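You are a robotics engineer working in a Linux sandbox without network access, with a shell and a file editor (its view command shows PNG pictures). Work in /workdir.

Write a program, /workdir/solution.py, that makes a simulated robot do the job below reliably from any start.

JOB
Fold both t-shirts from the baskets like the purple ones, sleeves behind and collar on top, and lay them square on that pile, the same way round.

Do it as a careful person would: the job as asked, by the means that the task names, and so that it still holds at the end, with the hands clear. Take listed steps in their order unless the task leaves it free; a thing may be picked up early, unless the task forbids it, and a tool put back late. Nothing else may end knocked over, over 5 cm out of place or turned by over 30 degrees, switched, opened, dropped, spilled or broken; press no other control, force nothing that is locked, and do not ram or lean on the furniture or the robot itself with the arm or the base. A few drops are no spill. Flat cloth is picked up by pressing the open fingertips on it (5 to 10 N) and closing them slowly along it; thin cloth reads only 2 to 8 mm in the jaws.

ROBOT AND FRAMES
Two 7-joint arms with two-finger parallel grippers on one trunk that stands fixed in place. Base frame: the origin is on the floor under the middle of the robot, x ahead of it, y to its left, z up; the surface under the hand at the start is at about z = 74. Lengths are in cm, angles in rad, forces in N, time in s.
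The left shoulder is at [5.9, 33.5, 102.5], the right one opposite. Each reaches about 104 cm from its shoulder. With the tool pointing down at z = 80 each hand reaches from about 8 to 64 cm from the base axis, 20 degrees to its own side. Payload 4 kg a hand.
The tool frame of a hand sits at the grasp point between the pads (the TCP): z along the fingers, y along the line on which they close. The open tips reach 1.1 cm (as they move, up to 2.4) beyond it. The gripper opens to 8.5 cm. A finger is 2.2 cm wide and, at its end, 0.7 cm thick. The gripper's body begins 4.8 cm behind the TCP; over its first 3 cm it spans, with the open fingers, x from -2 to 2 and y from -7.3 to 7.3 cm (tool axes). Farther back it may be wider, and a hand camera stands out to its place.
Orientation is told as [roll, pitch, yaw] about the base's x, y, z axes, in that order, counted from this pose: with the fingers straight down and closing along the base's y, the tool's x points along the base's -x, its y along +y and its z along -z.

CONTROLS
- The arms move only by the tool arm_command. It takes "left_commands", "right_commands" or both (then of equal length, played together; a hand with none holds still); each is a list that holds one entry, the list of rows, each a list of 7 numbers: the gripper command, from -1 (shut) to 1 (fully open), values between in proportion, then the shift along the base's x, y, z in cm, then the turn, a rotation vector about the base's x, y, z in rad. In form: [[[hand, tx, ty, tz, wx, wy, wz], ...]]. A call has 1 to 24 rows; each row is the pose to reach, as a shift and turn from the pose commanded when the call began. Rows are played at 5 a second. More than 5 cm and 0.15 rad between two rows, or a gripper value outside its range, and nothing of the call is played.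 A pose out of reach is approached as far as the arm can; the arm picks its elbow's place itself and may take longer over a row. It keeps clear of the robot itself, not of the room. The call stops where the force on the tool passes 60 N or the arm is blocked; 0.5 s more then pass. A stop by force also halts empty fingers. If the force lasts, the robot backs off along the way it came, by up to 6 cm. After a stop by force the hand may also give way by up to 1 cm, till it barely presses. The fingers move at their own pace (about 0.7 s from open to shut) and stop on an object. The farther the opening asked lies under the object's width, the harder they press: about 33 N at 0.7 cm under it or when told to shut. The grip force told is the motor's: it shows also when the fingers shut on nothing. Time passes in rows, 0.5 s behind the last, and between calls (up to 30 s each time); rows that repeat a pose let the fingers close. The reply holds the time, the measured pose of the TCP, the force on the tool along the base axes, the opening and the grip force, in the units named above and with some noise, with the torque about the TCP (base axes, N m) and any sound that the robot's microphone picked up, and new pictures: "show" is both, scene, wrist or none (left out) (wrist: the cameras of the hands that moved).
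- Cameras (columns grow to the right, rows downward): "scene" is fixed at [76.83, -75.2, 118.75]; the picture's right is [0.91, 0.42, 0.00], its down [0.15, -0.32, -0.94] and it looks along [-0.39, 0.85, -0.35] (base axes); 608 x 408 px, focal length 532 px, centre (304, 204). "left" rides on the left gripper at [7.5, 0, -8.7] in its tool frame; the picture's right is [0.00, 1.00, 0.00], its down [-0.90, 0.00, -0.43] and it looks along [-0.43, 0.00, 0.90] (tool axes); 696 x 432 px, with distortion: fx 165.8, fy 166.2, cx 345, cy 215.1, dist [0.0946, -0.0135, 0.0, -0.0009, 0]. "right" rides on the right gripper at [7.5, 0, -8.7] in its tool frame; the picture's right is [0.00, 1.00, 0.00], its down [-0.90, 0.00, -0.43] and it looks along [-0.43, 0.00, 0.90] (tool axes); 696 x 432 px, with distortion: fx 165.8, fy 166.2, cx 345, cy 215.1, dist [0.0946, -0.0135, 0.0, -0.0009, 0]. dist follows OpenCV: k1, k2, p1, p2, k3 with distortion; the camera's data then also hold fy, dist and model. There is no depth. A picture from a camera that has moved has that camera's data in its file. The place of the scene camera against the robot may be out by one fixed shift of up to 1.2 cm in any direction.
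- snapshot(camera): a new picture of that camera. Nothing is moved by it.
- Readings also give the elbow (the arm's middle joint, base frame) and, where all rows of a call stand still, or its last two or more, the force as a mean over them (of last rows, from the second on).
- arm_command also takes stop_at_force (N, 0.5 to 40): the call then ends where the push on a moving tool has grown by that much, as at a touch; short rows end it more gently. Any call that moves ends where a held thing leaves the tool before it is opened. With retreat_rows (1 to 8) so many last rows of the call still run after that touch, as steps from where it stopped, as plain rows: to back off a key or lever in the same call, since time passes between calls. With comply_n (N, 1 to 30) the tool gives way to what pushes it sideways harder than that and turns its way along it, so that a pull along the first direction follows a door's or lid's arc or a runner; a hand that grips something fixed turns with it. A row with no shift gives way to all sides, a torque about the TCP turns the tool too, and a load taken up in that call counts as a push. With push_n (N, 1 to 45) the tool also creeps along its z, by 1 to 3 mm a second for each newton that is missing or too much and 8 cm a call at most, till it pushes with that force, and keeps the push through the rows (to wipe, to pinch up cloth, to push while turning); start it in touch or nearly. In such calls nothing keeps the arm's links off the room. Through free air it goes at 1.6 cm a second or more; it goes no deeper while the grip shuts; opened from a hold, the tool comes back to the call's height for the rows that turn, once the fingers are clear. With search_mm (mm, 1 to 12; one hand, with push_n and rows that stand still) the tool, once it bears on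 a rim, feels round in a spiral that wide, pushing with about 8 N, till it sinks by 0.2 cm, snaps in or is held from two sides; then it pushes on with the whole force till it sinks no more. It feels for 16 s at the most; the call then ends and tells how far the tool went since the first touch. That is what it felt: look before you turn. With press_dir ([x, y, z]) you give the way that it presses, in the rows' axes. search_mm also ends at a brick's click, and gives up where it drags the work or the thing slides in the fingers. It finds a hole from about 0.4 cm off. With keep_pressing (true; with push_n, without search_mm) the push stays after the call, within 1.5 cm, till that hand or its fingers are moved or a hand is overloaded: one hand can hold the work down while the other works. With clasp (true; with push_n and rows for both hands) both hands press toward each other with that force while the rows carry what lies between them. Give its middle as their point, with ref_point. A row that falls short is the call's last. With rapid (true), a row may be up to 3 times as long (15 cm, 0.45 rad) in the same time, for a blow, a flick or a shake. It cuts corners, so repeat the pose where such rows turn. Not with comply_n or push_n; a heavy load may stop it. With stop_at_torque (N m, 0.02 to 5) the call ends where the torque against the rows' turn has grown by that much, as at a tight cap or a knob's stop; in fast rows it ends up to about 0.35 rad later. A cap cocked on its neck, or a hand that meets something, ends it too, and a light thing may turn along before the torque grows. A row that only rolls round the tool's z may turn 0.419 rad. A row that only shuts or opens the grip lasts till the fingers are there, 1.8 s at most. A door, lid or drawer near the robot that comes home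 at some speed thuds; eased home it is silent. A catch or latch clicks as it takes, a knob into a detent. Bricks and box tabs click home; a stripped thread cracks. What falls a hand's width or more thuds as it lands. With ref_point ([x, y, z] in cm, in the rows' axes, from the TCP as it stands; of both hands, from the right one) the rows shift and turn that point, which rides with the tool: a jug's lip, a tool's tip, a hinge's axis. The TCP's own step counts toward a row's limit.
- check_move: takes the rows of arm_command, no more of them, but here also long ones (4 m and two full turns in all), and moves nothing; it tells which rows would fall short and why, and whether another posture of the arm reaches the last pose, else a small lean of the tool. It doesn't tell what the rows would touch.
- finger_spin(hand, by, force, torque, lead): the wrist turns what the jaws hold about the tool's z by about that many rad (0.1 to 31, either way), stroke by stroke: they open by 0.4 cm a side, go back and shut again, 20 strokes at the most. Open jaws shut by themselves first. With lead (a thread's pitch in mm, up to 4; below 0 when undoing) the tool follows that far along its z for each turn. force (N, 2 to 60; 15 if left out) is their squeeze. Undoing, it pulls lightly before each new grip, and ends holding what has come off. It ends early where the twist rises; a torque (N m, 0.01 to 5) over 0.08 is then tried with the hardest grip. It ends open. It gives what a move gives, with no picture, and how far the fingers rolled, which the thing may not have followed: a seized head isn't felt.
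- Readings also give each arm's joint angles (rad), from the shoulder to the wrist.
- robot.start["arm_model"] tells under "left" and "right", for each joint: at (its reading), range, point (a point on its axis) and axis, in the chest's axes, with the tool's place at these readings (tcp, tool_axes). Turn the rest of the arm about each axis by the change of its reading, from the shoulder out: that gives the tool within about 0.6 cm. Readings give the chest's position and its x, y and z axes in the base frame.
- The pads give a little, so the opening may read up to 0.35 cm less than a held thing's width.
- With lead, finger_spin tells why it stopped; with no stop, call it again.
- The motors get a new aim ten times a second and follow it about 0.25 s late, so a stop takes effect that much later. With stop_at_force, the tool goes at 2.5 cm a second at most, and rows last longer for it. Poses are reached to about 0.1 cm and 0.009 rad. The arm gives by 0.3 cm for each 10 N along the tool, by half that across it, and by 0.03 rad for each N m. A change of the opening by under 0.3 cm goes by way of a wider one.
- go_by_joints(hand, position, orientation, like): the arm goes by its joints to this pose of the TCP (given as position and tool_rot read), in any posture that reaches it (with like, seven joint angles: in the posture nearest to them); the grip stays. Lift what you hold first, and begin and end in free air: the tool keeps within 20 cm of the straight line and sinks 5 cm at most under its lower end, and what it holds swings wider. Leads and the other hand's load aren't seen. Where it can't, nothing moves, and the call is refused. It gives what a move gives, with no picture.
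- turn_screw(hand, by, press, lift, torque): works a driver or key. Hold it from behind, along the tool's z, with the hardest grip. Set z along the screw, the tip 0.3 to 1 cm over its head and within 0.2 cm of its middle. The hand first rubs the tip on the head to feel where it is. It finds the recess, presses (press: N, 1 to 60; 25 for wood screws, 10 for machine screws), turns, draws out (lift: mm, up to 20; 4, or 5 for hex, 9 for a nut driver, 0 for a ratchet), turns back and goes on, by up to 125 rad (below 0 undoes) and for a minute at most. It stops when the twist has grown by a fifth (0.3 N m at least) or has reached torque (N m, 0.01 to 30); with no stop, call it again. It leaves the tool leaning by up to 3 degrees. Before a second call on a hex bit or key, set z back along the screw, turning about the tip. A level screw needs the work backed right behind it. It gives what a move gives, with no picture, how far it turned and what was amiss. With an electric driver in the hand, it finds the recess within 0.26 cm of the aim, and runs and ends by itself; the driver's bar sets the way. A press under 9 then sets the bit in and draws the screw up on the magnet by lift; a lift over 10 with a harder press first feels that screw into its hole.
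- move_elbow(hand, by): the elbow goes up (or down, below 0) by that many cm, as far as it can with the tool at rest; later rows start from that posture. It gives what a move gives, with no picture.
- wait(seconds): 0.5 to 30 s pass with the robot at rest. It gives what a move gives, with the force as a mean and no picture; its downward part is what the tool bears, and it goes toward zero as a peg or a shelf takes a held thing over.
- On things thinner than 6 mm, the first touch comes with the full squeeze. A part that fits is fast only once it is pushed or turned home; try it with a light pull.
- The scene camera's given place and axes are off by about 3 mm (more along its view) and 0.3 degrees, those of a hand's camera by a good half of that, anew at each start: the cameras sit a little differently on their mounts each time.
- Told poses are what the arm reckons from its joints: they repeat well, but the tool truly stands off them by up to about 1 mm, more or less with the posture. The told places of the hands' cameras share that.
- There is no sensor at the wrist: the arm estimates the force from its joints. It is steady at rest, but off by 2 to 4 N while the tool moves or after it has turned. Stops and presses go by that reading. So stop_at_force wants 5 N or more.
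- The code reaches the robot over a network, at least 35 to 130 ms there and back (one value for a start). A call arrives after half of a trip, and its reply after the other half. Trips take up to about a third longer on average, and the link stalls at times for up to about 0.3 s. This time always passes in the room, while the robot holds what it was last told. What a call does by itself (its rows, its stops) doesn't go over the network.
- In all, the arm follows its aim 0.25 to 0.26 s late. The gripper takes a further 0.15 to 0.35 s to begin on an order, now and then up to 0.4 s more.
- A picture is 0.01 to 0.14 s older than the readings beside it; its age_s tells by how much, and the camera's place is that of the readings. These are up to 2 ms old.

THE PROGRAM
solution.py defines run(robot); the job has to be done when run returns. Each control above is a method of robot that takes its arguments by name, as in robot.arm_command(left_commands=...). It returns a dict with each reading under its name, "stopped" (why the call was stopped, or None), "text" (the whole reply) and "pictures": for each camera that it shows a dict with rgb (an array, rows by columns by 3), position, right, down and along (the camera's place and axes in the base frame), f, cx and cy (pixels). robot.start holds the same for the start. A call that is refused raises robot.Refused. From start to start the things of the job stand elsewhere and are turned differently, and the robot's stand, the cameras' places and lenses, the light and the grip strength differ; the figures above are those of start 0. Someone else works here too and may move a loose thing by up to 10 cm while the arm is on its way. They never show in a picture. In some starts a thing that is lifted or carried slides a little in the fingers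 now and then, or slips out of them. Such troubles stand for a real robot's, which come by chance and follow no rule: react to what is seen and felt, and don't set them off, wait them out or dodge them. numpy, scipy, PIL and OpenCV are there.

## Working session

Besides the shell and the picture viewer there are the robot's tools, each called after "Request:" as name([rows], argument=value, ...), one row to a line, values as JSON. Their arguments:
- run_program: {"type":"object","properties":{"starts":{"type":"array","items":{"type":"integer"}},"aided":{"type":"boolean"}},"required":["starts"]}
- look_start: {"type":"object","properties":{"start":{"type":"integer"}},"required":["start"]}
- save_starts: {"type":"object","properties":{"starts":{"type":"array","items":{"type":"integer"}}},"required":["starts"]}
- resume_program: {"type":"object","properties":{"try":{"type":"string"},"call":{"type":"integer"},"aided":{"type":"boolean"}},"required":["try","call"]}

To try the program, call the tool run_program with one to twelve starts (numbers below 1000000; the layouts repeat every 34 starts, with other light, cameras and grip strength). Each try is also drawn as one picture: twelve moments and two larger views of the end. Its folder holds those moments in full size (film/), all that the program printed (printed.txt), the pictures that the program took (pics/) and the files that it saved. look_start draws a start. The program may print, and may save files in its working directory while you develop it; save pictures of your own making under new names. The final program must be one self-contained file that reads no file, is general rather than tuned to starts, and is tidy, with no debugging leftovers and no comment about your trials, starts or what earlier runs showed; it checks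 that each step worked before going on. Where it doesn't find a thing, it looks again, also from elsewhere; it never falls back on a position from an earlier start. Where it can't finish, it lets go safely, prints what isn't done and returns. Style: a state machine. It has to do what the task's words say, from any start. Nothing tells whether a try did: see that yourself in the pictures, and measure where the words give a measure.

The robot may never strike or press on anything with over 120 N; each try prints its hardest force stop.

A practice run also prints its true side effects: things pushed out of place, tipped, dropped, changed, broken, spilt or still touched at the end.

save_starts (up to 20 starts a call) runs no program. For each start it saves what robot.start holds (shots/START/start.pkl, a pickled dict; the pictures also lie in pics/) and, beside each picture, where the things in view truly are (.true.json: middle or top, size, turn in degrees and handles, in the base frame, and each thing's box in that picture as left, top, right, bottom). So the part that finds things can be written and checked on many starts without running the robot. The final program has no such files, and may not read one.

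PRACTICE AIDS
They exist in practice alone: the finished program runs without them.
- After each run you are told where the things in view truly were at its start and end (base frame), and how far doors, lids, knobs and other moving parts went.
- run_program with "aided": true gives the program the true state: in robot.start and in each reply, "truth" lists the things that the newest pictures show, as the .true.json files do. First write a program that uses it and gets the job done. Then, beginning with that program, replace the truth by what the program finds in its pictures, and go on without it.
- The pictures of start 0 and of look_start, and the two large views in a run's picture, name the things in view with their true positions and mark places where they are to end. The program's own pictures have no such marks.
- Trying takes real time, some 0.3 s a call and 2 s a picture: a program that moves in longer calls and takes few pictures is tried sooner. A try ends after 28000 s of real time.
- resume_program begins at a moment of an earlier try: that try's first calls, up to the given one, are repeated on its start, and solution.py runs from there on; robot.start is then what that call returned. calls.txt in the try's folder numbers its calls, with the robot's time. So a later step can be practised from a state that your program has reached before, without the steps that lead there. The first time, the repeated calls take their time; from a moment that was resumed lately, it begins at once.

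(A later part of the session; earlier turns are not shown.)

```bash
cd /workdir; wc -l src/*; cat src/p0_head.py; cat src/p2_arms.py
```

```text
   92 src/p0_head.py
  315 src/p1_vision.py
  306 src/p2_arms.py
  650 src/p3_job.py
 1363 total
"""Folds the two t-shirts from the baskets and lays them on the purple pile.

Each shirt is drawn out of its basket, spread face down between the baskets with its collar toward
the robot, folded in from both sides and once across, and turned over onto the pile with both hands.
The right-hand basket is slid aside for room, and the pile is slid within reach of both hands; both
are put back. Lengths are in cm and angles in degrees, in the robot's base frame.
"""
from contextlib import suppress
from dataclasses import dataclass, replace
from itertools import permutations

import cv2
import numpy as np
from scipy.spatial.transform import Rotation

HANDS = ("left", "right")
SIDE = {"left": 1.0, "right": -1.0}
OTHER = {"left": "right", "right": "left"}

TABLE, TABLE_DEPTH = 74.0, 70.0
BASKET_SIZE, BASKET_TOP = (23.5, 28.0), 78.0
PILE_SIZE, PILE_TOP = (22.9, 18.9), 78.2
SHIRT_WIDTH, SHIRT_LENGTH, FOLDED_HEIGHT = 31.5, 43.0, 3.0


class Trouble(Exception):
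    """A step did not go as it should have."""


# ---------------------------------------------------------------- plane geometry

def vec(*values):
    return np.array(values, float)


def length(v):
    return np.linalg.norm(v, axis=-1)


def unit(v):
    return v / np.maximum(length(v), 1e-9)[..., None]


def heading(v):
    return np.degrees(np.arctan2(v[..., 1], v[..., 0]))


def towards(angle):
    return np.stack([np.cos(np.radians(angle)), np.sin(np.radians(angle))], -1)


def wrap(angle, period=360.0):
    return (angle + period / 2) % period - period / 2


def rotated(points, angle):
    return points[..., :1] * towards(angle) + points[..., 1:2] * towards(angle + 90)


def combinations(*axes):
    return np.stack(np.meshgrid(*axes, indexing="ij"), -1).reshape(-1, len(axes)).astype(float)


@dataclass(frozen=True)
class Box:
    """An upright block on the table. Its own first axis points along angle."""
    centre: np.ndarray
    angle: float = 0.0
    size: tuple = (0.0, 0.0)
    top: float = TABLE

    def local(self, points):
        return rotated(points[..., :2] - self.centre, -self.angle)

    def point(self, along, across):
        return self.centre + rotated(vec(along, across), self.angle)

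    def corners(self):
        return self.centre + rotated(combinations((-0.5, 0.5), (-0.5, 0.5)) * self.size, self.angle)

    def distance(self, points):
        """How far points of the plane or of space lie outside the block; below zero inside it."""
        beyond = np.abs(self.local(points)) - np.divide(self.size, 2)
        beyond = np.concatenate([beyond, points[..., 2:] - self.top], -1)
        return length(np.maximum(beyond, 0)) + np.minimum(beyond.max(-1), 0)

    def walls(self):
        (long, wide), thickness = self.size, 0.6
        ends = [(self.point(side * (long - thickness) / 2, 0), (thickness, wide)) for side in (-1, 1)]
        flanks = [(self.point(0, side * (wide - thickness) / 2), (long, thickness)) for side in (-1, 1)]
        return [replace(self, centre=centre, size=size) for centre, size in ends + flanks]


# ---------------------------------------------------------------- hand poses
# A pose is a row of seven numbers: the place of the shut fingertips (3), the way and angle by which the
# fingers point away from straight down (2), the yaw, and the opening. At yaw 0 the camera is on the
# side away from the robot and the jaws close along y.

PLACE, TILT, YAW, WIDTH = slice(0, 3), slice(3, 5), 5, 6
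UPRIGHT = np.array([1, 1, 1, 0, 0, 1, 1])
OPEN, TIP_BEYOND_TCP, PAD_HALF_WIDTH = 8.5, 2.4, 1.1
UPPER_ARM, FOREARM, WRIST_TO_TIP, ELBOW_ROOM = 42.1, 31.4, 33.4, 8.5
CAMERA = vec(7.5, 0, -11.1)
DOWN, TOLD_ZERO = np.diag([1.0, -1.0, -1.0]), np.diag([-1.0, 1.0, -1.0])

# Balls that fill a hand: toward the camera, sideways, share of the opening added to that, behind the tip, radius.
FINGER_BALLS = np.array([(0, 0.3, 0.5, 0.9, 0.8), (0, 0.6, 0.5, 3.0, 1.1), (1.1, 0.8, 0.5, 4.8, 0.9),
                         (-1.1, 0.8, 0.5, 4.8, 0.9), (0, 2.5, 0.5, 5.2, 0.8), (0, 4.0, 0.35, 7.0, 0.8),
                         (0, 5.4, 0.12, 8.8, 0.9)])
BODY_BALLS = np.array([(0, 0, 0, 13.0, 3.8), (0, 0, 0, 19.0, 4.2), (0, 0, 0, 26.0, 4.7),
                       (0, 0, 0, WRIST_TO_TIP, 4.9), (7.5, 0, 0, 11.8, 2.4)])
HAND_BALLS = np.vstack([FINGER_BALLS, FINGER_BALLS * (1, -1, -1, 1, 1), BODY_BALLS])
BALL_RADII = np.concatenate([HAND_BALLS[:, 4], np.full(7, 4.9)])
BULKY, ELBOW = np.r_[6, 13:len(BALL_RADII)], len(HAND_BALLS) + 3


def pose(xy, z, yaw=0.0, width=0.0, tilt=(0.0, 0.0)):
    return vec(xy[0], xy[1], z, tilt[0], tilt[1], yaw, width)


def changed(q, shift=(0.0, 0.0), rise=0.0, z=None, width=None, turn=0.0):
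    q = q + vec(*shift, rise, 0, 0, turn, 0)
    q[..., TILT] = rotated(q[..., TILT], turn)
    q[..., 2] = q[..., 2] if z is None else z
    q[..., WIDTH] = q[..., WIDTH] if width is None else width
    return q


def swing(tilt):
    return Rotation.from_rotvec(np.stack([tilt[..., 1], -tilt[..., 0], 0 * tilt[..., 0]], -1), degrees=True)


def tool_axes(q):
    spin = Rotation.from_rotvec(q[..., YAW, None] * vec(0, 0, 1), degrees=True)
    return (swing(q[..., TILT]) * spin).as_matrix() @ DOWN


def oriented(q, axes):
    """The pose with these tool axes, its yaw kept within half a turn of what it was."""
    along = axes[:, 2]
    tilt = unit(along[:2]) * np.degrees(np.arctan2(length(along[:2]), -along[2]))
    yaw = heading(swing(tilt).inv().apply(axes[:, 0]))
    return pose(q, q[2], q[YAW] + wrap(yaw - q[YAW]), q[WIDTH], tilt)


def pitched(q, way, angle):
    """The pose swung about a level axis so that the fingers point further toward a direction."""
    return oriented(q, swing(way * angle).as_matrix() @ tool_axes(q))


def variations(q, tilts, turns, costs):
    poses = np.tile(q, (len(tilts), 1))
    poses[:, TILT] += tilts
    poses[:, YAW] += turns
    return poses, costs


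def free_options(q):
    """Ways to have the fingertips at a place in the air, and how far each strays from the wished pose."""
    angle, way, turn = combinations(np.r_[0:30:3, 30:110:5], np.arange(0, 360, 15), (0, -25, 25, -50, 50)).T
    return variations(q, angle[:, None] * towards(way), turn, angle + 1.2 * np.abs(turn))


def pinch_options(xy, z, yaw, width, lean=0.0, twist_cost=0.8):
    """Ways to stand on a place with the jaws level; lean is the wished tilt toward yaw."""
    twist, flip, extra, askew = combinations(np.arange(-90, 91, 10), (0, 180, -180), np.arange(-63, 64, 3), (0, -6, 6)).T
    tilts = extra[:, None] * towards(yaw + twist) + askew[:, None] * towards(yaw + twist + 90)
    costs = np.abs(extra - lean) + twist_cost * np.abs(twist) + 2.5 * np.abs(askew) + 0.06 * np.abs(yaw + flip)
    poses, costs = variations(pose(xy, z, yaw, width), tilts, twist + flip, costs)
    poses[:, 2] += PAD_HALF_WIDTH * np.sin(np.radians(length(tilts)))
    return poses, costs


def view_options(xy, z, height=47.0):
    """Ways to have a hand's camera look down on a place, with the place clear of the fingers in the picture."""
    ahead, aside, lower = combinations(np.arange(-12, 61, 4), np.arange(-40, 41, 5), (0, 6, 12)).T
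    slant = np.column_stack([ahead, aside])
    poses, costs = variations(pose(xy, z + height, 0, OPEN, (9, 0)), slant, 0, length(slant) + 1.2 * lower)
    poses[:, :2] -= ((height - lower) * np.tan(np.radians(length(slant))))[:, None] * unit(slant)
    poses[:, PLACE] -= tool_axes(poses) @ CAMERA + lower[:, None] * vec(0, 0, 1)
    return poses, costs


def foresee_elbow(model, joints, rows):
    """The elbow's place in the chest's axes after each of some rows, as the arm follows them by least joint motion."""
    points, axes, places, first = np.array(model["point"]), unit(np.array(model["axis"])), [], None
    for row in np.repeat(rows, 3, 0):
        turn, shift, chain = np.eye(3), np.zeros(3), []
        for point, axis, spin in zip(points, axes, Rotation.from_rotvec(axes * (joints - model["at"])[:, None]).as_matrix()):
            chain.append((turn @ point + shift, turn @ axis))
            turn, shift = turn @ spin, shift + turn @ (point - spin @ point)
        (pivots, hinges), tcp = np.swapaxes(chain, 0, 1), turn @ model["tcp"] + shift
        first = first or (tcp, turn)
        twist = Rotation.from_rotvec(row[4:]) * Rotation.from_matrix(first[1] @ turn.T)
        jacobian = np.vstack([np.cross(hinges, tcp - pivots).T, 30 * hinges.T])
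        error = np.concatenate([first[0] + row[1:4] - tcp, 30 * twist.as_rotvec()])
        joints = joints + jacobian.T @ np.linalg.solve(jacobian @ jacobian.T + 0.5 * np.eye(6), error)
        places.append(pivots[3])
    return np.array(places[2::3])


class Arms:
    """Chooses poses that are within reach and clear of things, and moves the hands through them."""

    def __init__(self, robot):
        self.robot, start = robot, robot.start
        chest = vec(*start["chest position"])
        self.shoulder = {hand: chest + start["arm_model"][hand]["point"][1] for hand in HANDS}
        self.trunk = [Box(chest[:2], 0.0, (6, 6), 300.0)] + [Box(at[:2], 0.0, (11, 11), at[2] + 6) for at in self.shoulder.values()]
        self.wall, self.obstacles, self.at = np.inf, [], {hand: pose((0, 0), 0, width=OPEN) for hand in HANDS}
        self.read(start)

    def bearing(self, hand, point):
        return heading(point[..., :2] - self.shoulder[hand][:2])

    def read(self, reply):
        """Takes the poses from a reply; the wrist's joints tell how far each hand is wound round."""
        self.reply = reply
        for hand in HANDS:
            axes = Rotation.from_euler("xyz", reply[hand + "_tool_rot"]).as_matrix() @ TOLD_ZERO
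            tip = reply[hand + "_position"] + TIP_BEYOND_TCP * axes[:, 2]
            twist, bend, roll = reply[hand + "_joint angles"][4:]
            yaw = self.bearing(hand, tip) - SIDE[hand] * np.degrees(roll + twist * np.cos(bend))
            self.at[hand] = oriented(pose(tip, tip[2], yaw, self.at[hand][WIDTH]), axes)

    def holds(self, hand):
        return self.at[hand][WIDTH] == 0 and self.reply[hand + "_gripper_width"] > 0.08

    def posture(self, hand, poses):
        """For each pose: the centres of the balls that fill the arm, elbow up, and how far it overstrains it."""
        axes, shoulder = tool_axes(poses), self.shoulder[hand]
        ahead, aside, share, behind = HAND_BALLS[:, :4].T
        local = np.stack(np.broadcast_arrays(ahead, aside + share * poses[:, WIDTH, None], -behind), -1)
        balls = poses[:, None, PLACE] + local @ axes.transpose(0, 2, 1)
        wrist = poses[:, PLACE] - WRIST_TO_TIP * axes[..., 2] - shoulder
        span, out = length(wrist), length(wrist[:, :2])
        cosine = (span ** 2 + UPPER_ARM ** 2 - FOREARM ** 2) / (2 * span * UPPER_ARM)
        slope = np.arctan2(wrist[:, 2], out) + np.arccos(np.clip(cosine, -1, 1))
        elbow = UPPER_ARM * np.column_stack([np.cos(slope)[:, None] * unit(wrist[:, :2]), np.sin(slope)])
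        links = [elbow * part for part in (0.4, 0.6, 0.8, 1.0)] + [elbow + (wrist - elbow) * part for part in (0.25, 0.5, 0.75)]
        bend = np.arccos(np.clip((unit(wrist - elbow) * axes[..., 2]).sum(-1), -1, 1))
        roll = np.abs(poses[:, YAW] - self.bearing(hand, poses))
        excess = [span - 71.3, 0.02 * (span - 66.0), 32.0 - span, 6 * (slope - 1.43), 30 * (bend - 1.85), 0.2 * (roll - 150)]
        return np.concatenate([balls, shoulder + np.stack(links, 1)], 1), np.maximum(excess, 0).sum(0)

    def hindrance(self, hand, poses):
        balls, strain = self.posture(hand, poses)
        clearance = (balls[..., 2] - BALL_RADII - TABLE + 0.9).clip(max=1.0)
        for box in self.trunk + self.obstacles:
            near = box.distance(balls[0, 0, :2]) < 45
            clearance = np.minimum(clearance, box.distance(balls) - BALL_RADII) if near else clearance
        return balls, 50 * strain + (10 * (1.0 - clearance) + 30 * np.maximum(-clearance, 0)).sum(-1)

    @staticmethod
    def crowding(balls, others):
        gaps = length(balls[:, BULKY, None] - others[BULKY]) - BALL_RADII[BULKY, None] - BALL_RADII[BULKY]
        least = gaps.min((1, 2))
        return 6 * np.maximum(6.0 - least, 0) + 40 * np.maximum(3.0 - least, 0)

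    def choose(self, options, others=None):
        """The best of each hand's (poses, costs), and what they cost together."""
        balls, costs, picked = {}, {}, {}
        for hand in HANDS:
            poses, wish = options.get(hand, ((others or self.at)[hand][None], 0.0))
            balls[hand], hindrance = self.hindrance(hand, poses)
            costs[hand] = wish + hindrance * (hand in options)
            picked[hand] = costs[hand].argmin()
        for share in (0.3, 1.0, 1.0):
            for hand in options:
                worthy = np.argsort(costs[hand])[:1200]
                crowding = self.crowding(balls[hand][worthy], balls[OTHER[hand]][picked[OTHER[hand]]])
                picked[hand] = worthy[(costs[hand][worthy] + share * crowding).argmin()]
        total = sum(costs[hand][picked[hand]] for hand in HANDS)
        total += self.crowding(balls["left"][[picked["left"]]], balls["right"][picked["right"]])[0]
        return {hand: options[hand][0][picked[hand]] for hand in options}, total

    def eased(self, wishes):
        """Poses in the air, tilted and turned from the wished ones only as far as reach and room demand."""
        poses, cost = self.choose({hand: (q[None], 0.0) for hand, q in wishes.items()})
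        return poses if cost < 3 else self.choose({hand: free_options(q) for hand, q in wishes.items()})[0]

    def row(self, hand, q):
        (old, new), axes = (self.at[hand], q), tool_axes(np.array([self.at[hand], q]))
        shift = new[PLACE] - old[PLACE] - TIP_BEYOND_TCP * (axes[1, :, 2] - axes[0, :, 2])
        turn = Rotation.from_matrix(axes[1] @ axes[0].T).as_rotvec()
        return [float(value) for value in (np.clip(2 * q[WIDTH] / OPEN - 1, -1, 1), *shift, *turn)]

    def commands(self, stations):
        return {hand + "_commands": [[self.row(hand, station[hand]) for station in stations]] for hand in stations[0]}

    def rows_along(self, path, step, turn_step, least):
        """The stations of a path cut into rows; each comes with the number of stations passed by then."""
        rows, here = [], self.at
        for index, there in enumerate(path):
            count = least
            for hand in there:
                turns = Rotation.from_matrix(tool_axes(np.linspace(here[hand], there[hand], 7)))
                turn = 6 * (turns[1:] * turns[:-1].inv()).magnitude().max()
                count = max(count, int(np.ceil(max(length(there[hand][PLACE] - here[hand][PLACE]) / step, turn / turn_step))))
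            for k in range(1, count + 1):
                rows.append(({hand: here[hand] + (q - here[hand]) * k / count for hand, q in there.items()}, index + (k == count)))
            here = there
        return rows

    def rows_clear_of_wall(self, stations):
        """How many of these rows can be played before the left elbow comes too near the wall."""
        if "left" not in stations[0]:
            return len(stations)
        rows = np.array([self.row("left", station["left"]) for station in stations])
        elbows = foresee_elbow(self.robot.start["arm_model"]["left"], np.array(self.reply["left_joint angles"]), rows)
        too_near = elbows[:, 1] > max(self.wall - ELBOW_ROOM, self.reply["left_elbow"][1] + 0.6)
        return too_near.argmax() if too_near.any() else len(stations)

    def move(self, path, step=4.4, least_rows=1, **options):
        """Moves through a list of stations, each a pose for the same hand or hands."""
        while path:
            stations, passed = zip(*self.rows_along(path, step, 0.14, least_rows)[:24])
            count = self.rows_clear_of_wall(stations)
            if count < min(len(stations), 3):
                self.read(self.robot.move_elbow(hand="left", by=15))
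                count = self.rows_clear_of_wall(stations)
            if count == 0:
                raise Trouble("the left elbow would meet the wall")
            reply, last = self.robot.arm_command(**self.commands(stations[:count]), show="none", **options), stations[count - 1]
            self.at.update({hand: q.copy() for hand, q in last.items()})
            self.read(reply)
            if reply["stopped"]:
                raise Trouble(reply["stopped"])
            if max(length(self.at[hand][PLACE] - q[PLACE]) for hand, q in last.items()) > (6.0 if "push_n" in options else 2.5):
                raise Trouble("a hand fell short of its pose")
            path = path[passed[count - 1]:]

    def can_follow(self, path):
        stations = [station for station, _ in self.rows_along(path, 100.0, 1.5, 1)][:24]
        try:
            return "short" not in self.robot.check_move(**self.commands(stations))["text"]
        except self.robot.Refused:
            return True

    def plan(self, choices, route):
        """Of several sets of options, the best poses for which the robot can follow the route; and its paths."""
        ranked, first = [self.choose(options) for options in choices], None
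        for _ in range(6):
            index = int(np.argmin([cost for _, cost in ranked]))
            picked = ranked[index][0]
            paths = route(picked)
            first = first or (picked, paths)
            if self.can_follow(sum(paths, [])):
                return picked, paths
            choices[index] = {hand: (poses, costs + 80 * (length(poses[:, 3:6] - picked[hand][3:6]) < 16))
                              for hand, (poses, costs) in choices[index].items()}
            ranked[index] = self.choose(choices[index])
        return first

    def suited(self, hand, options, *moves):
        """Options, charged also for how they would fare after each of some moves (shift, turn)."""
        poses, costs = options
        worthy = np.argsort(costs + self.hindrance(hand, poses)[1])[:2500]
        poses, costs = poses[worthy], costs[worthy]
        return poses, costs + sum(self.hindrance(hand, changed(poses, shift, turn=turn))[1] for shift, turn in moves)

    def windable(self, hand, options, xy, turn):
        """Options, charged where the wrist could not go on to turn that far on the way to a place."""
        poses, costs = options
        return poses, costs + 5 * np.maximum(np.abs(poses[:, YAW] + turn - self.bearing(hand, xy)) - 125, 0)

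    def lifted(self, poses, height):
        return self.eased({hand: changed(q, z=max(q[2], height)) for hand, q in poses.items()})

    def through(self, start, wishes):
        """A path in the air from a station through wished ones, eased at every 14 cm or 40 degrees."""
        path = [start]
        for wish in wishes:
            here, there = path[-1], self.eased(wish)
            legs = max(np.ceil(max(length((q - here[hand])[PLACE]) / 14, length((q - here[hand])[3:6]) / 40)) for hand, q in there.items())
            path += [self.eased({hand: here[hand] + (q - here[hand]) * k / legs for hand, q in there.items()}) for k in range(1, int(legs))]
            path.append(there)
        return path[1:]

    def way_to(self, goals, height):
        """A path from where the hands are to their goals, by way of a safe height."""
        lifted = lambda poses: {hand: changed(poses[hand], z=max(poses[hand][2], height)) for hand in goals}
        low = lambda poses: min(poses[hand][2] for hand in goals) < height - 1
        return self.through(self.at, [lifted(self.at)] * int(low(self.at)) + [lifted(goals)]) + [goals] * int(low(goals))

    def straighten(self, hand):
        """Brings back up an elbow that has drifted to the side."""
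        q = self.at[hand]
        elbow = self.posture(hand, q[None])[0][0, ELBOW]
        if length(elbow - self.reply[hand + "_elbow"]) > 4.0 or abs(self.reply[hand + "_joint angles"][2]) > 0.7:
            way = self.bearing(hand, q[PLACE] - WRIST_TO_TIP * tool_axes(q)[:, 2])
            like = np.radians([-SIDE[hand] * way, 30, 0, 85, 0, 70, SIDE[hand] * wrap(way - q[YAW])])
            self.read(self.robot.go_by_joints(hand=hand, position=self.reply[hand + "_position"],
                                              orientation=self.reply[hand + "_tool_rot"], like=like.tolist()))

    def pictures(self, hands=HANDS):
        return [self.robot.snapshot(camera=hand)["pictures"][hand] for hand in hands]
```

```bash
cd /workdir; cat src/p1_vision.py
```

```text
# ---------------------------------------------------------------- pictures

GRIPPER_IN_PICTURE = np.array([(20, 432), (145, 295), (195, 282), (228, 268), (262, 226), (298, 226),
                               (298, 270), (276, 312), (414, 312), (392, 270), (392, 226), (428, 226),
                               (462, 268), (495, 282), (545, 295), (670, 432)])


def project(picture, points):
    """Where points of space show in a hand camera's picture; far outside it if they do not."""
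    rays = points - np.asarray(picture["position"])
    depth = np.maximum(rays @ np.asarray(picture["along"]), 1e-3)
    x, y = rays @ np.asarray(picture["right"]) / depth, rays @ np.asarray(picture["down"]) / depth
    k1, k2, p1, p2, k3 = picture["dist"]
    r2 = x * x + y * y
    gain = 1 + k1 * r2 + k2 * r2 ** 2 + k3 * r2 ** 3
    u = picture["f"] * (x * gain + 2 * p1 * x * y + p2 * (r2 + 2 * x * x)) + picture["cx"]
    v = picture["fy"] * (y * gain + 2 * p2 * x * y + p1 * (r2 + 2 * y * y)) + picture["cy"]
    return [np.where(r2 < 4.5, pixel, -99).astype(np.float32) for pixel in (u, v)]


def brightness(rgb):
    return np.maximum(rgb.max(-1), 25.0)


def warmth(rgb):
    return (rgb[..., 0] - rgb[..., 2]) / brightness(rgb)


def hue(rgb):
    """From 0 for red to 1 for yellow."""
    return (rgb[..., 1] - rgb[..., 2]) / np.maximum(rgb[..., 0] - rgb[..., 2], 5.0)


def is_purple(rgb):
    red, green, blue = np.moveaxis(rgb, -1, 0) / brightness(rgb)
    return (red - green > 0.03) & (blue - green > 0.12)


def is_table(rgb):
    red, green, blue = np.moveaxis(rgb, -1, 0) / brightness(rgb)
    glaring = (rgb.min(-1) > 205) & (green - red > -0.015) & (red - blue < 0.12)
    return (green - red > 0.01) & (blue - red > 0.02) | glaring


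class TopView:
    """Hand camera pictures redrawn as from straight above, true to scale at one height."""

    def __init__(self, pictures, z, centre, span, cell=0.25):
        self.cell, self.origin, self.z = cell, centre - np.divide(span, 2), z
        steps = [np.arange(0, extent, cell) for extent in np.broadcast_to(span, 2)]
        self.points = self.origin + np.stack(np.meshgrid(*steps, indexing="ij"), -1)
        self.eyes = np.array([picture["position"] for picture in pictures])
        layers, seen = [], []
        for picture in pictures:
            u, v = project(picture, np.dstack([self.points, np.full(self.points.shape[:2], z)]))
            clear = cv2.fillPoly(np.ones(picture["rgb"].shape[:2], np.uint8), [GRIPPER_IN_PICTURE], 0)
            smooth = cv2.GaussianBlur(np.asarray(picture["rgb"], np.float32), (0, 0), 0.7)
            layers.append(cv2.remap(smooth, u, v, cv2.INTER_LINEAR, borderMode=cv2.BORDER_REPLICATE))
            seen.append(cv2.remap(clear, u, v, cv2.INTER_NEAREST) > 0)
        self.rgb, self.seen = np.array(layers), np.array(seen)

    def at(self, image, points):
        cells = np.rint((points - self.origin) / self.cell).astype(int)
        return image[np.clip(cells[..., 0], 0, image.shape[0] - 1), np.clip(cells[..., 1], 0, image.shape[1] - 1)]

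    def agreed(self, masks):
        """The cells that are marked in every picture that sees them."""
        return (masks | ~self.seen).all(0) & self.seen.any(0)

    def covered_by(self, box, margin):
        """For each picture, the cells that a box stands on or hides."""
        shadows = []
        for eye in self.eyes:
            at_top = eye[:2] + (self.points - eye[:2]) * (eye[2] - box.top) / (eye[2] - self.z)
            shadows.append(np.minimum(box.distance(self.points), box.distance(at_top)) < margin)
        return np.array(shadows)

    def disc(self, diameter):
        return cv2.getStructuringElement(cv2.MORPH_ELLIPSE, (int(diameter / self.cell) | 1,) * 2)

    def blobs(self, mask, least_area):
        """The connected parts of a mask with their holes filled, largest first."""
        mask = cv2.morphologyEx(mask.astype(np.uint8), cv2.MORPH_OPEN, self.disc(0.8))
        contours = cv2.findContours(mask, cv2.RETR_EXTERNAL, cv2.CHAIN_APPROX_NONE)[0]
        large = [contour for contour in contours if cv2.contourArea(contour) * self.cell ** 2 > least_area]
        return [Blob(self, contour) for contour in sorted(large, key=cv2.contourArea, reverse=True)]


class Blob:
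    """A patch of a top view."""

    def __init__(self, view, contour):
        self.view = view
        self.mask = cv2.drawContours(np.zeros(view.points.shape[:2], np.uint8), [contour], 0, 1, -1) > 0
        self.outline = view.origin + contour[:, 0, ::-1] * view.cell
        self.points = view.points[self.mask]
        self.centre, self.area = self.points.mean(0), len(self.points) * view.cell ** 2

    def tips(self):
        """The corners and lobes of the outline."""
        disc = self.view.disc(7).astype(np.float32)
        share = self.view.at(cv2.filter2D(self.mask.astype(np.float32), -1, disc / disc.sum()), self.outline)
        tips = []
        for index in np.argsort(share)[:np.count_nonzero(share < 0.43)]:
            if all(length(self.outline[index] - tip) > 4.5 for tip in tips):
                tips.append(self.outline[index])
        return np.array(tips or [self.outline[share.argmin()]])

    def outward(self, tip):
        return unit(tip - self.points[length(self.points - tip) < 6].mean(0))

    def inner(self, margin):
        return cv2.erode(self.mask.astype(np.uint8), self.view.disc(margin)) > 0

    def inner_points(self, margin):
        return self.view.points[self.inner(margin)]

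    def extents(self, frame, axis, stations):
        """For stations along one axis of a frame: where the patch begins and ends along the other."""
        local = frame.local(self.points)
        slabs = np.abs(local[:, axis] - np.reshape(stations, (-1, 1))) < 0.5
        ends = [pick(np.where(slabs, local[:, 1 - axis], void), 1) for pick, void in ((np.min, np.inf), (np.max, -np.inf))]
        return np.where(slabs.any(1), ends, 0.0)

    def centred(self, frame, stations):
        """The frame set on the patch's middle line, as it runs at these stations along it."""
        slope, offset = np.polyfit(stations, self.extents(frame, 0, stations).mean(0), 1)
        return replace(frame, centre=frame.point(0, offset), angle=frame.angle + np.degrees(np.arctan(slope)))

    def rectangle(self, angle):
        """The rectangle that the patch fills, turned about as given."""
        box, spread = Box(self.centre, angle), np.linspace(-0.36, 0.36, 13)
        for _ in range(2):
            extent = np.ptp(box.local(self.points), axis=0)
            box = self.centred(box, spread * extent[0])
            bounds = np.array([np.median(self.extents(box, axis, spread * extent[axis]), 1) for axis in (1, 0)])
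            box = replace(box, centre=box.point(*bounds.mean(1)), size=tuple(np.ptp(bounds, axis=1)))
        return box

    def overhang(self, box):
        return box.distance(self.outline).max()

    def span(self, frame):
        """Where the patch begins and ends along a frame's first axis."""
        along = frame.local(self.outline)[:, 0]
        return along.min(), along.max()

    def colours(self):
        return self.view.rgb[self.view.seen & self.mask]

    def shows_print(self):
        beads = self.view.seen & self.inner(2.5) & (warmth(self.view.rgb) < -0.1)
        return beads.any(0).sum() * self.view.cell ** 2 > 3.0


def best_placement(score, centre, angle, reach, swing):
    """Searches, coarse to fine, for the place and angle near the given ones with the highest score."""
    best = vec(*centre, angle)
    for spans, steps in (((reach, reach, swing), (0.7, 0.7, 3.0)), ((0.8, 0.8, 3.0), (0.2, 0.2, 0.5))):
        options = best + combinations(*(np.arange(-span, span + step / 2, step) for span, step in zip(spans, steps)))
        scores = np.concatenate([score(part[:, None, :2], part[:, None, 2])
                                 for part in np.array_split(options, len(options) // 4000 + 1)])
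        best = options[scores.argmax()]
    return best[:2], best[2], scores.max()


def rectangle_edge(size, count=12):
    """Points along the straight parts of a rectangle's sides, and the outward direction at each."""
    normals = np.repeat(towards(vec(0, 90, 180, 270)), count, 0)
    slide = np.tile(np.linspace(-0.8, 0.8, count), 4)[:, None] * rotated(normals, 90.0)
    return (normals + slide) * np.divide(size, 2), normals


# ---------------------------------------------------------------- finding the things on the table

def whole_table(pictures, z):
    return TopView(pictures, z, vec(65, 15), (120, 200), 0.5)


def find_table_edge(pictures, axis, side, low, high):
    """Where the table top ends toward one side of an axis, sought between two corners."""
    view = whole_table(pictures, TABLE)
    seen, table, warm = view.seen, is_table(view.rgb), warmth(view.rgb)
    edge = ((view.points > low) & (view.points < high)).all(-1)
    for cells in (1, 3):
        inner, outer = (lambda image, way=way: np.roll(image, way * side * cells, 1 + axis) for way in (1, -1))
        edge = edge & inner(seen & table) & outer(seen) & (outer(warm) - inner(warm) > 0.1)
    votes = edge.any(0).sum(1 - axis)
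    if votes.max() * view.cell < 10:
        return None
    return view.origin[axis] + view.cell * np.median(np.flatnonzero(votes > 0.8 * votes.max()))


def find_heaps(pictures, least_warmth=0.45):
    """The rough places of the shirts in their baskets, from left to right."""
    view = whole_table(pictures, BASKET_TOP)
    strong = ((warmth(view.rgb) > least_warmth) & view.seen).any(0)
    strong = cv2.morphologyEx(strong.astype(np.uint8), cv2.MORPH_OPEN, view.disc(2))
    strong = cv2.morphologyEx(strong, cv2.MORPH_CLOSE, view.disc(3))
    return sorted((blob.centre for blob in view.blobs(strong, 90)[:2]), key=lambda centre: -centre[1])


def find_baskets(pictures):
    """The two baskets from left to right, each sought around its shirt."""
    for least_warmth in (0.45, 0.38, 0.31, 0.24):
        baskets = [find_basket(pictures, heap, 8) for heap in find_heaps(pictures, least_warmth)]
        if len(baskets) == 2 and all(baskets) and baskets[0].centre[1] - baskets[1].centre[1] > 24:
            return baskets
    return None


def find_basket(pictures, near, reach):
    """The basket around a place, found by its rim."""
    view = TopView(pictures, BASKET_TOP, near, 2 * reach + 42)
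    edge, normals = rectangle_edge(np.subtract(BASKET_SIZE, 0.4))
    layers = np.log(view.rgb + 20)
    weights = view.seen * (length(view.eyes - vec(*near, BASKET_TOP)) ** -3.0)[:, None, None]
    weights /= weights.sum(0) + 1e-12
    directions = np.arange(0, 180, 15)
    contrast = np.zeros(view.points.shape[:2] + (len(directions),), np.float32)
    for index, direction in enumerate(directions):
        for layer, weight in zip(layers, weights):
            ahead, behind = (view.at(layer, view.points + way * 0.6 * towards(direction)) for way in (1, -1))
            contrast[..., index] += weight * np.minimum(length(layer - ahead) + length(layer - behind), 0.7)

    def score(centre, angle):
        cells = np.rint((centre + rotated(edge, angle) - view.origin) / view.cell).astype(int)
        across = np.rint((heading(normals) + angle) / 15).astype(int)
        at_rim = lambda turn: contrast[cells[..., 0], cells[..., 1], (across + turn) % len(directions)]
        return (at_rim(0) - at_rim(len(directions) // 2)).mean(-1)

    centre, angle, fit = best_placement(score, near, 0.0, reach, 90)
    return Box(centre, wrap(angle, 180), BASKET_SIZE, BASKET_TOP) if fit > 0.17 else None


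def find_purple(pictures):
    """The rough place of the purple pile."""
    view = whole_table(pictures, PILE_TOP)
    deep = view.rgb[..., 2] - view.rgb[..., 1] > 0.24 * brightness(view.rgb)
    blobs = view.blobs((is_purple(view.rgb) & deep & view.seen).any(0), 120)
    return blobs[0].centre if blobs else None


def find_pile(pictures, guess, reach, swing):
    """The pile near a guess, by its purple foot on the sides that face a camera and by its top on the others."""
    views = foot, top = [TopView(pictures, z, guess.centre, 2 * reach + 36) for z in (TABLE + 1.0, guess.top - 1.0)]
    soft = lambda masks: [cv2.GaussianBlur(mask.astype(np.float32), (0, 0), 2.6) for mask in masks]
    solid = [soft(view.seen * (is_purple(view.rgb) + 0.4 * (warmth(view.rgb) > 0.36))) for view in views]
    table = [soft(is_table(view.rgb) & view.seen) for view in views]
    edge, normals = rectangle_edge(np.subtract(PILE_SIZE, (0.8, 0.7)))
    edge = edge * (1 + edge[:, :1] * vec(0, 0.003))

    def score(centre, angle):
        points, outward, fits = centre + rotated(edge, angle), rotated(normals, angle), []
        for index, eye in enumerate(foot.eyes):
            low, high = (view.at(solid[level][index], points - 0.7 * outward)
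                         * view.at(table[level][index], points + 0.7 * outward) for level, view in enumerate(views))
            fits.append(np.where(((eye[:2] - points) * outward).sum(-1) > 0, low, high).mean(-1))
        return np.mean(fits, 0)

    centre, angle, fit = best_placement(score, guess.centre, guess.angle, reach, swing)
    return replace(guess, centre=centre, angle=angle) if fit > 0.11 else None


# ---------------------------------------------------------------- reading a shirt

def find_shirt(view, table, baskets):
    """The largest piece of warm-coloured cloth on the table, told from the baskets by their own colour."""
    warm = warmth(view.rgb)
    level = np.where(view.rgb.min(-1) > 165, 0.08, 0.15)
    glaring = (view.rgb.min(-1) > 165) & (warm > -0.1)
    for basket in baskets:
        inside = view.seen & (basket.distance(view.points) < -1)
        for layer, cover in enumerate(view.covered_by(basket, 1.5)):
            own = np.percentile(warm[layer][inside[layer]], 25) if inside[layer].sum() > 800 else 0.3
            level[layer][cover], glaring[layer][cover] = max(own + 0.21, 0.15), False
    cloth = view.agreed((warm > level) | glaring) & (view.seen & (warm > level)).any(0) & (table.distance(view.points) < 0)
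    blobs = view.blobs(cv2.morphologyEx(cloth.astype(np.uint8), cv2.MORPH_CLOSE, view.disc(1.0)), 120)
    return next((blob for blob in blobs if np.percentile(warmth(blob.colours()), 90) > 0.4), None)


def find_hem(shirt, front, tolerance):
    """The hem, if it lies open: a box on its middle, as wide as it is, that points away from the collar."""
    best, least = None, tolerance
    down = np.arange(3, 16, 3)
    for left, right in permutations(shirt.tips(), 2):
        width = length(left - right)
        hem = Box((left + right) / 2, wrap(heading(left - right) - 90), (0.0, width))
        begin, end = shirt.span(hem)
        if not 25.5 < width < 35 or end > 2.8 or begin > -24 or hem.centre[0] < front + 1.5:
            continue
        flank = width / 2 + (SHIRT_WIDTH - width) / 2 * down / down[-1]
        model = [hem.point(0, across) for across in np.linspace(-0.5, 0.5, 12) * width]
        model += [hem.point(-depth, side * across) for depth, across in zip(down, flank) for side in (-1, 1)]
        misfit = length(np.array(model)[:, None] - shirt.outline).min(1).mean() + 0.08 * abs(width - 30.5)
        if misfit < least:
            best, least = hem, misfit
    return best


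def flat_body(shirt, hem, least_sleeve):
    """The rectangle of the shirt's body, from collar to hem, if it lies flat with its sleeves that far out."""
    stations = np.arange(-21.0, -2.0, 2.0)
    frame = shirt.centred(hem, stations)
    collar, bottom = shirt.extents(frame, 1, np.arange(-8.0, 8.1, 2.0))
    collar, bottom = collar.min(), np.median(bottom)
    sides = np.abs(shirt.extents(frame, 0, stations))
    shoulders = shirt.extents(frame, 0, [collar + 12]) * vec(-1, 1)[:, None]
    neck = np.abs(shirt.extents(frame, 0, [collar + 1.5])).max()
    if not -5.5 < bottom - collar - SHIRT_LENGTH < 2.2 or np.abs(sides - SHIRT_WIDTH / 2).max() > 1.8:
        return None
    if shoulders.min() < least_sleeve or neck > 11:
        return None
    return replace(frame, centre=frame.point((collar + bottom) / 2, 0), size=(bottom - collar, 2 * np.median(sides)))
```

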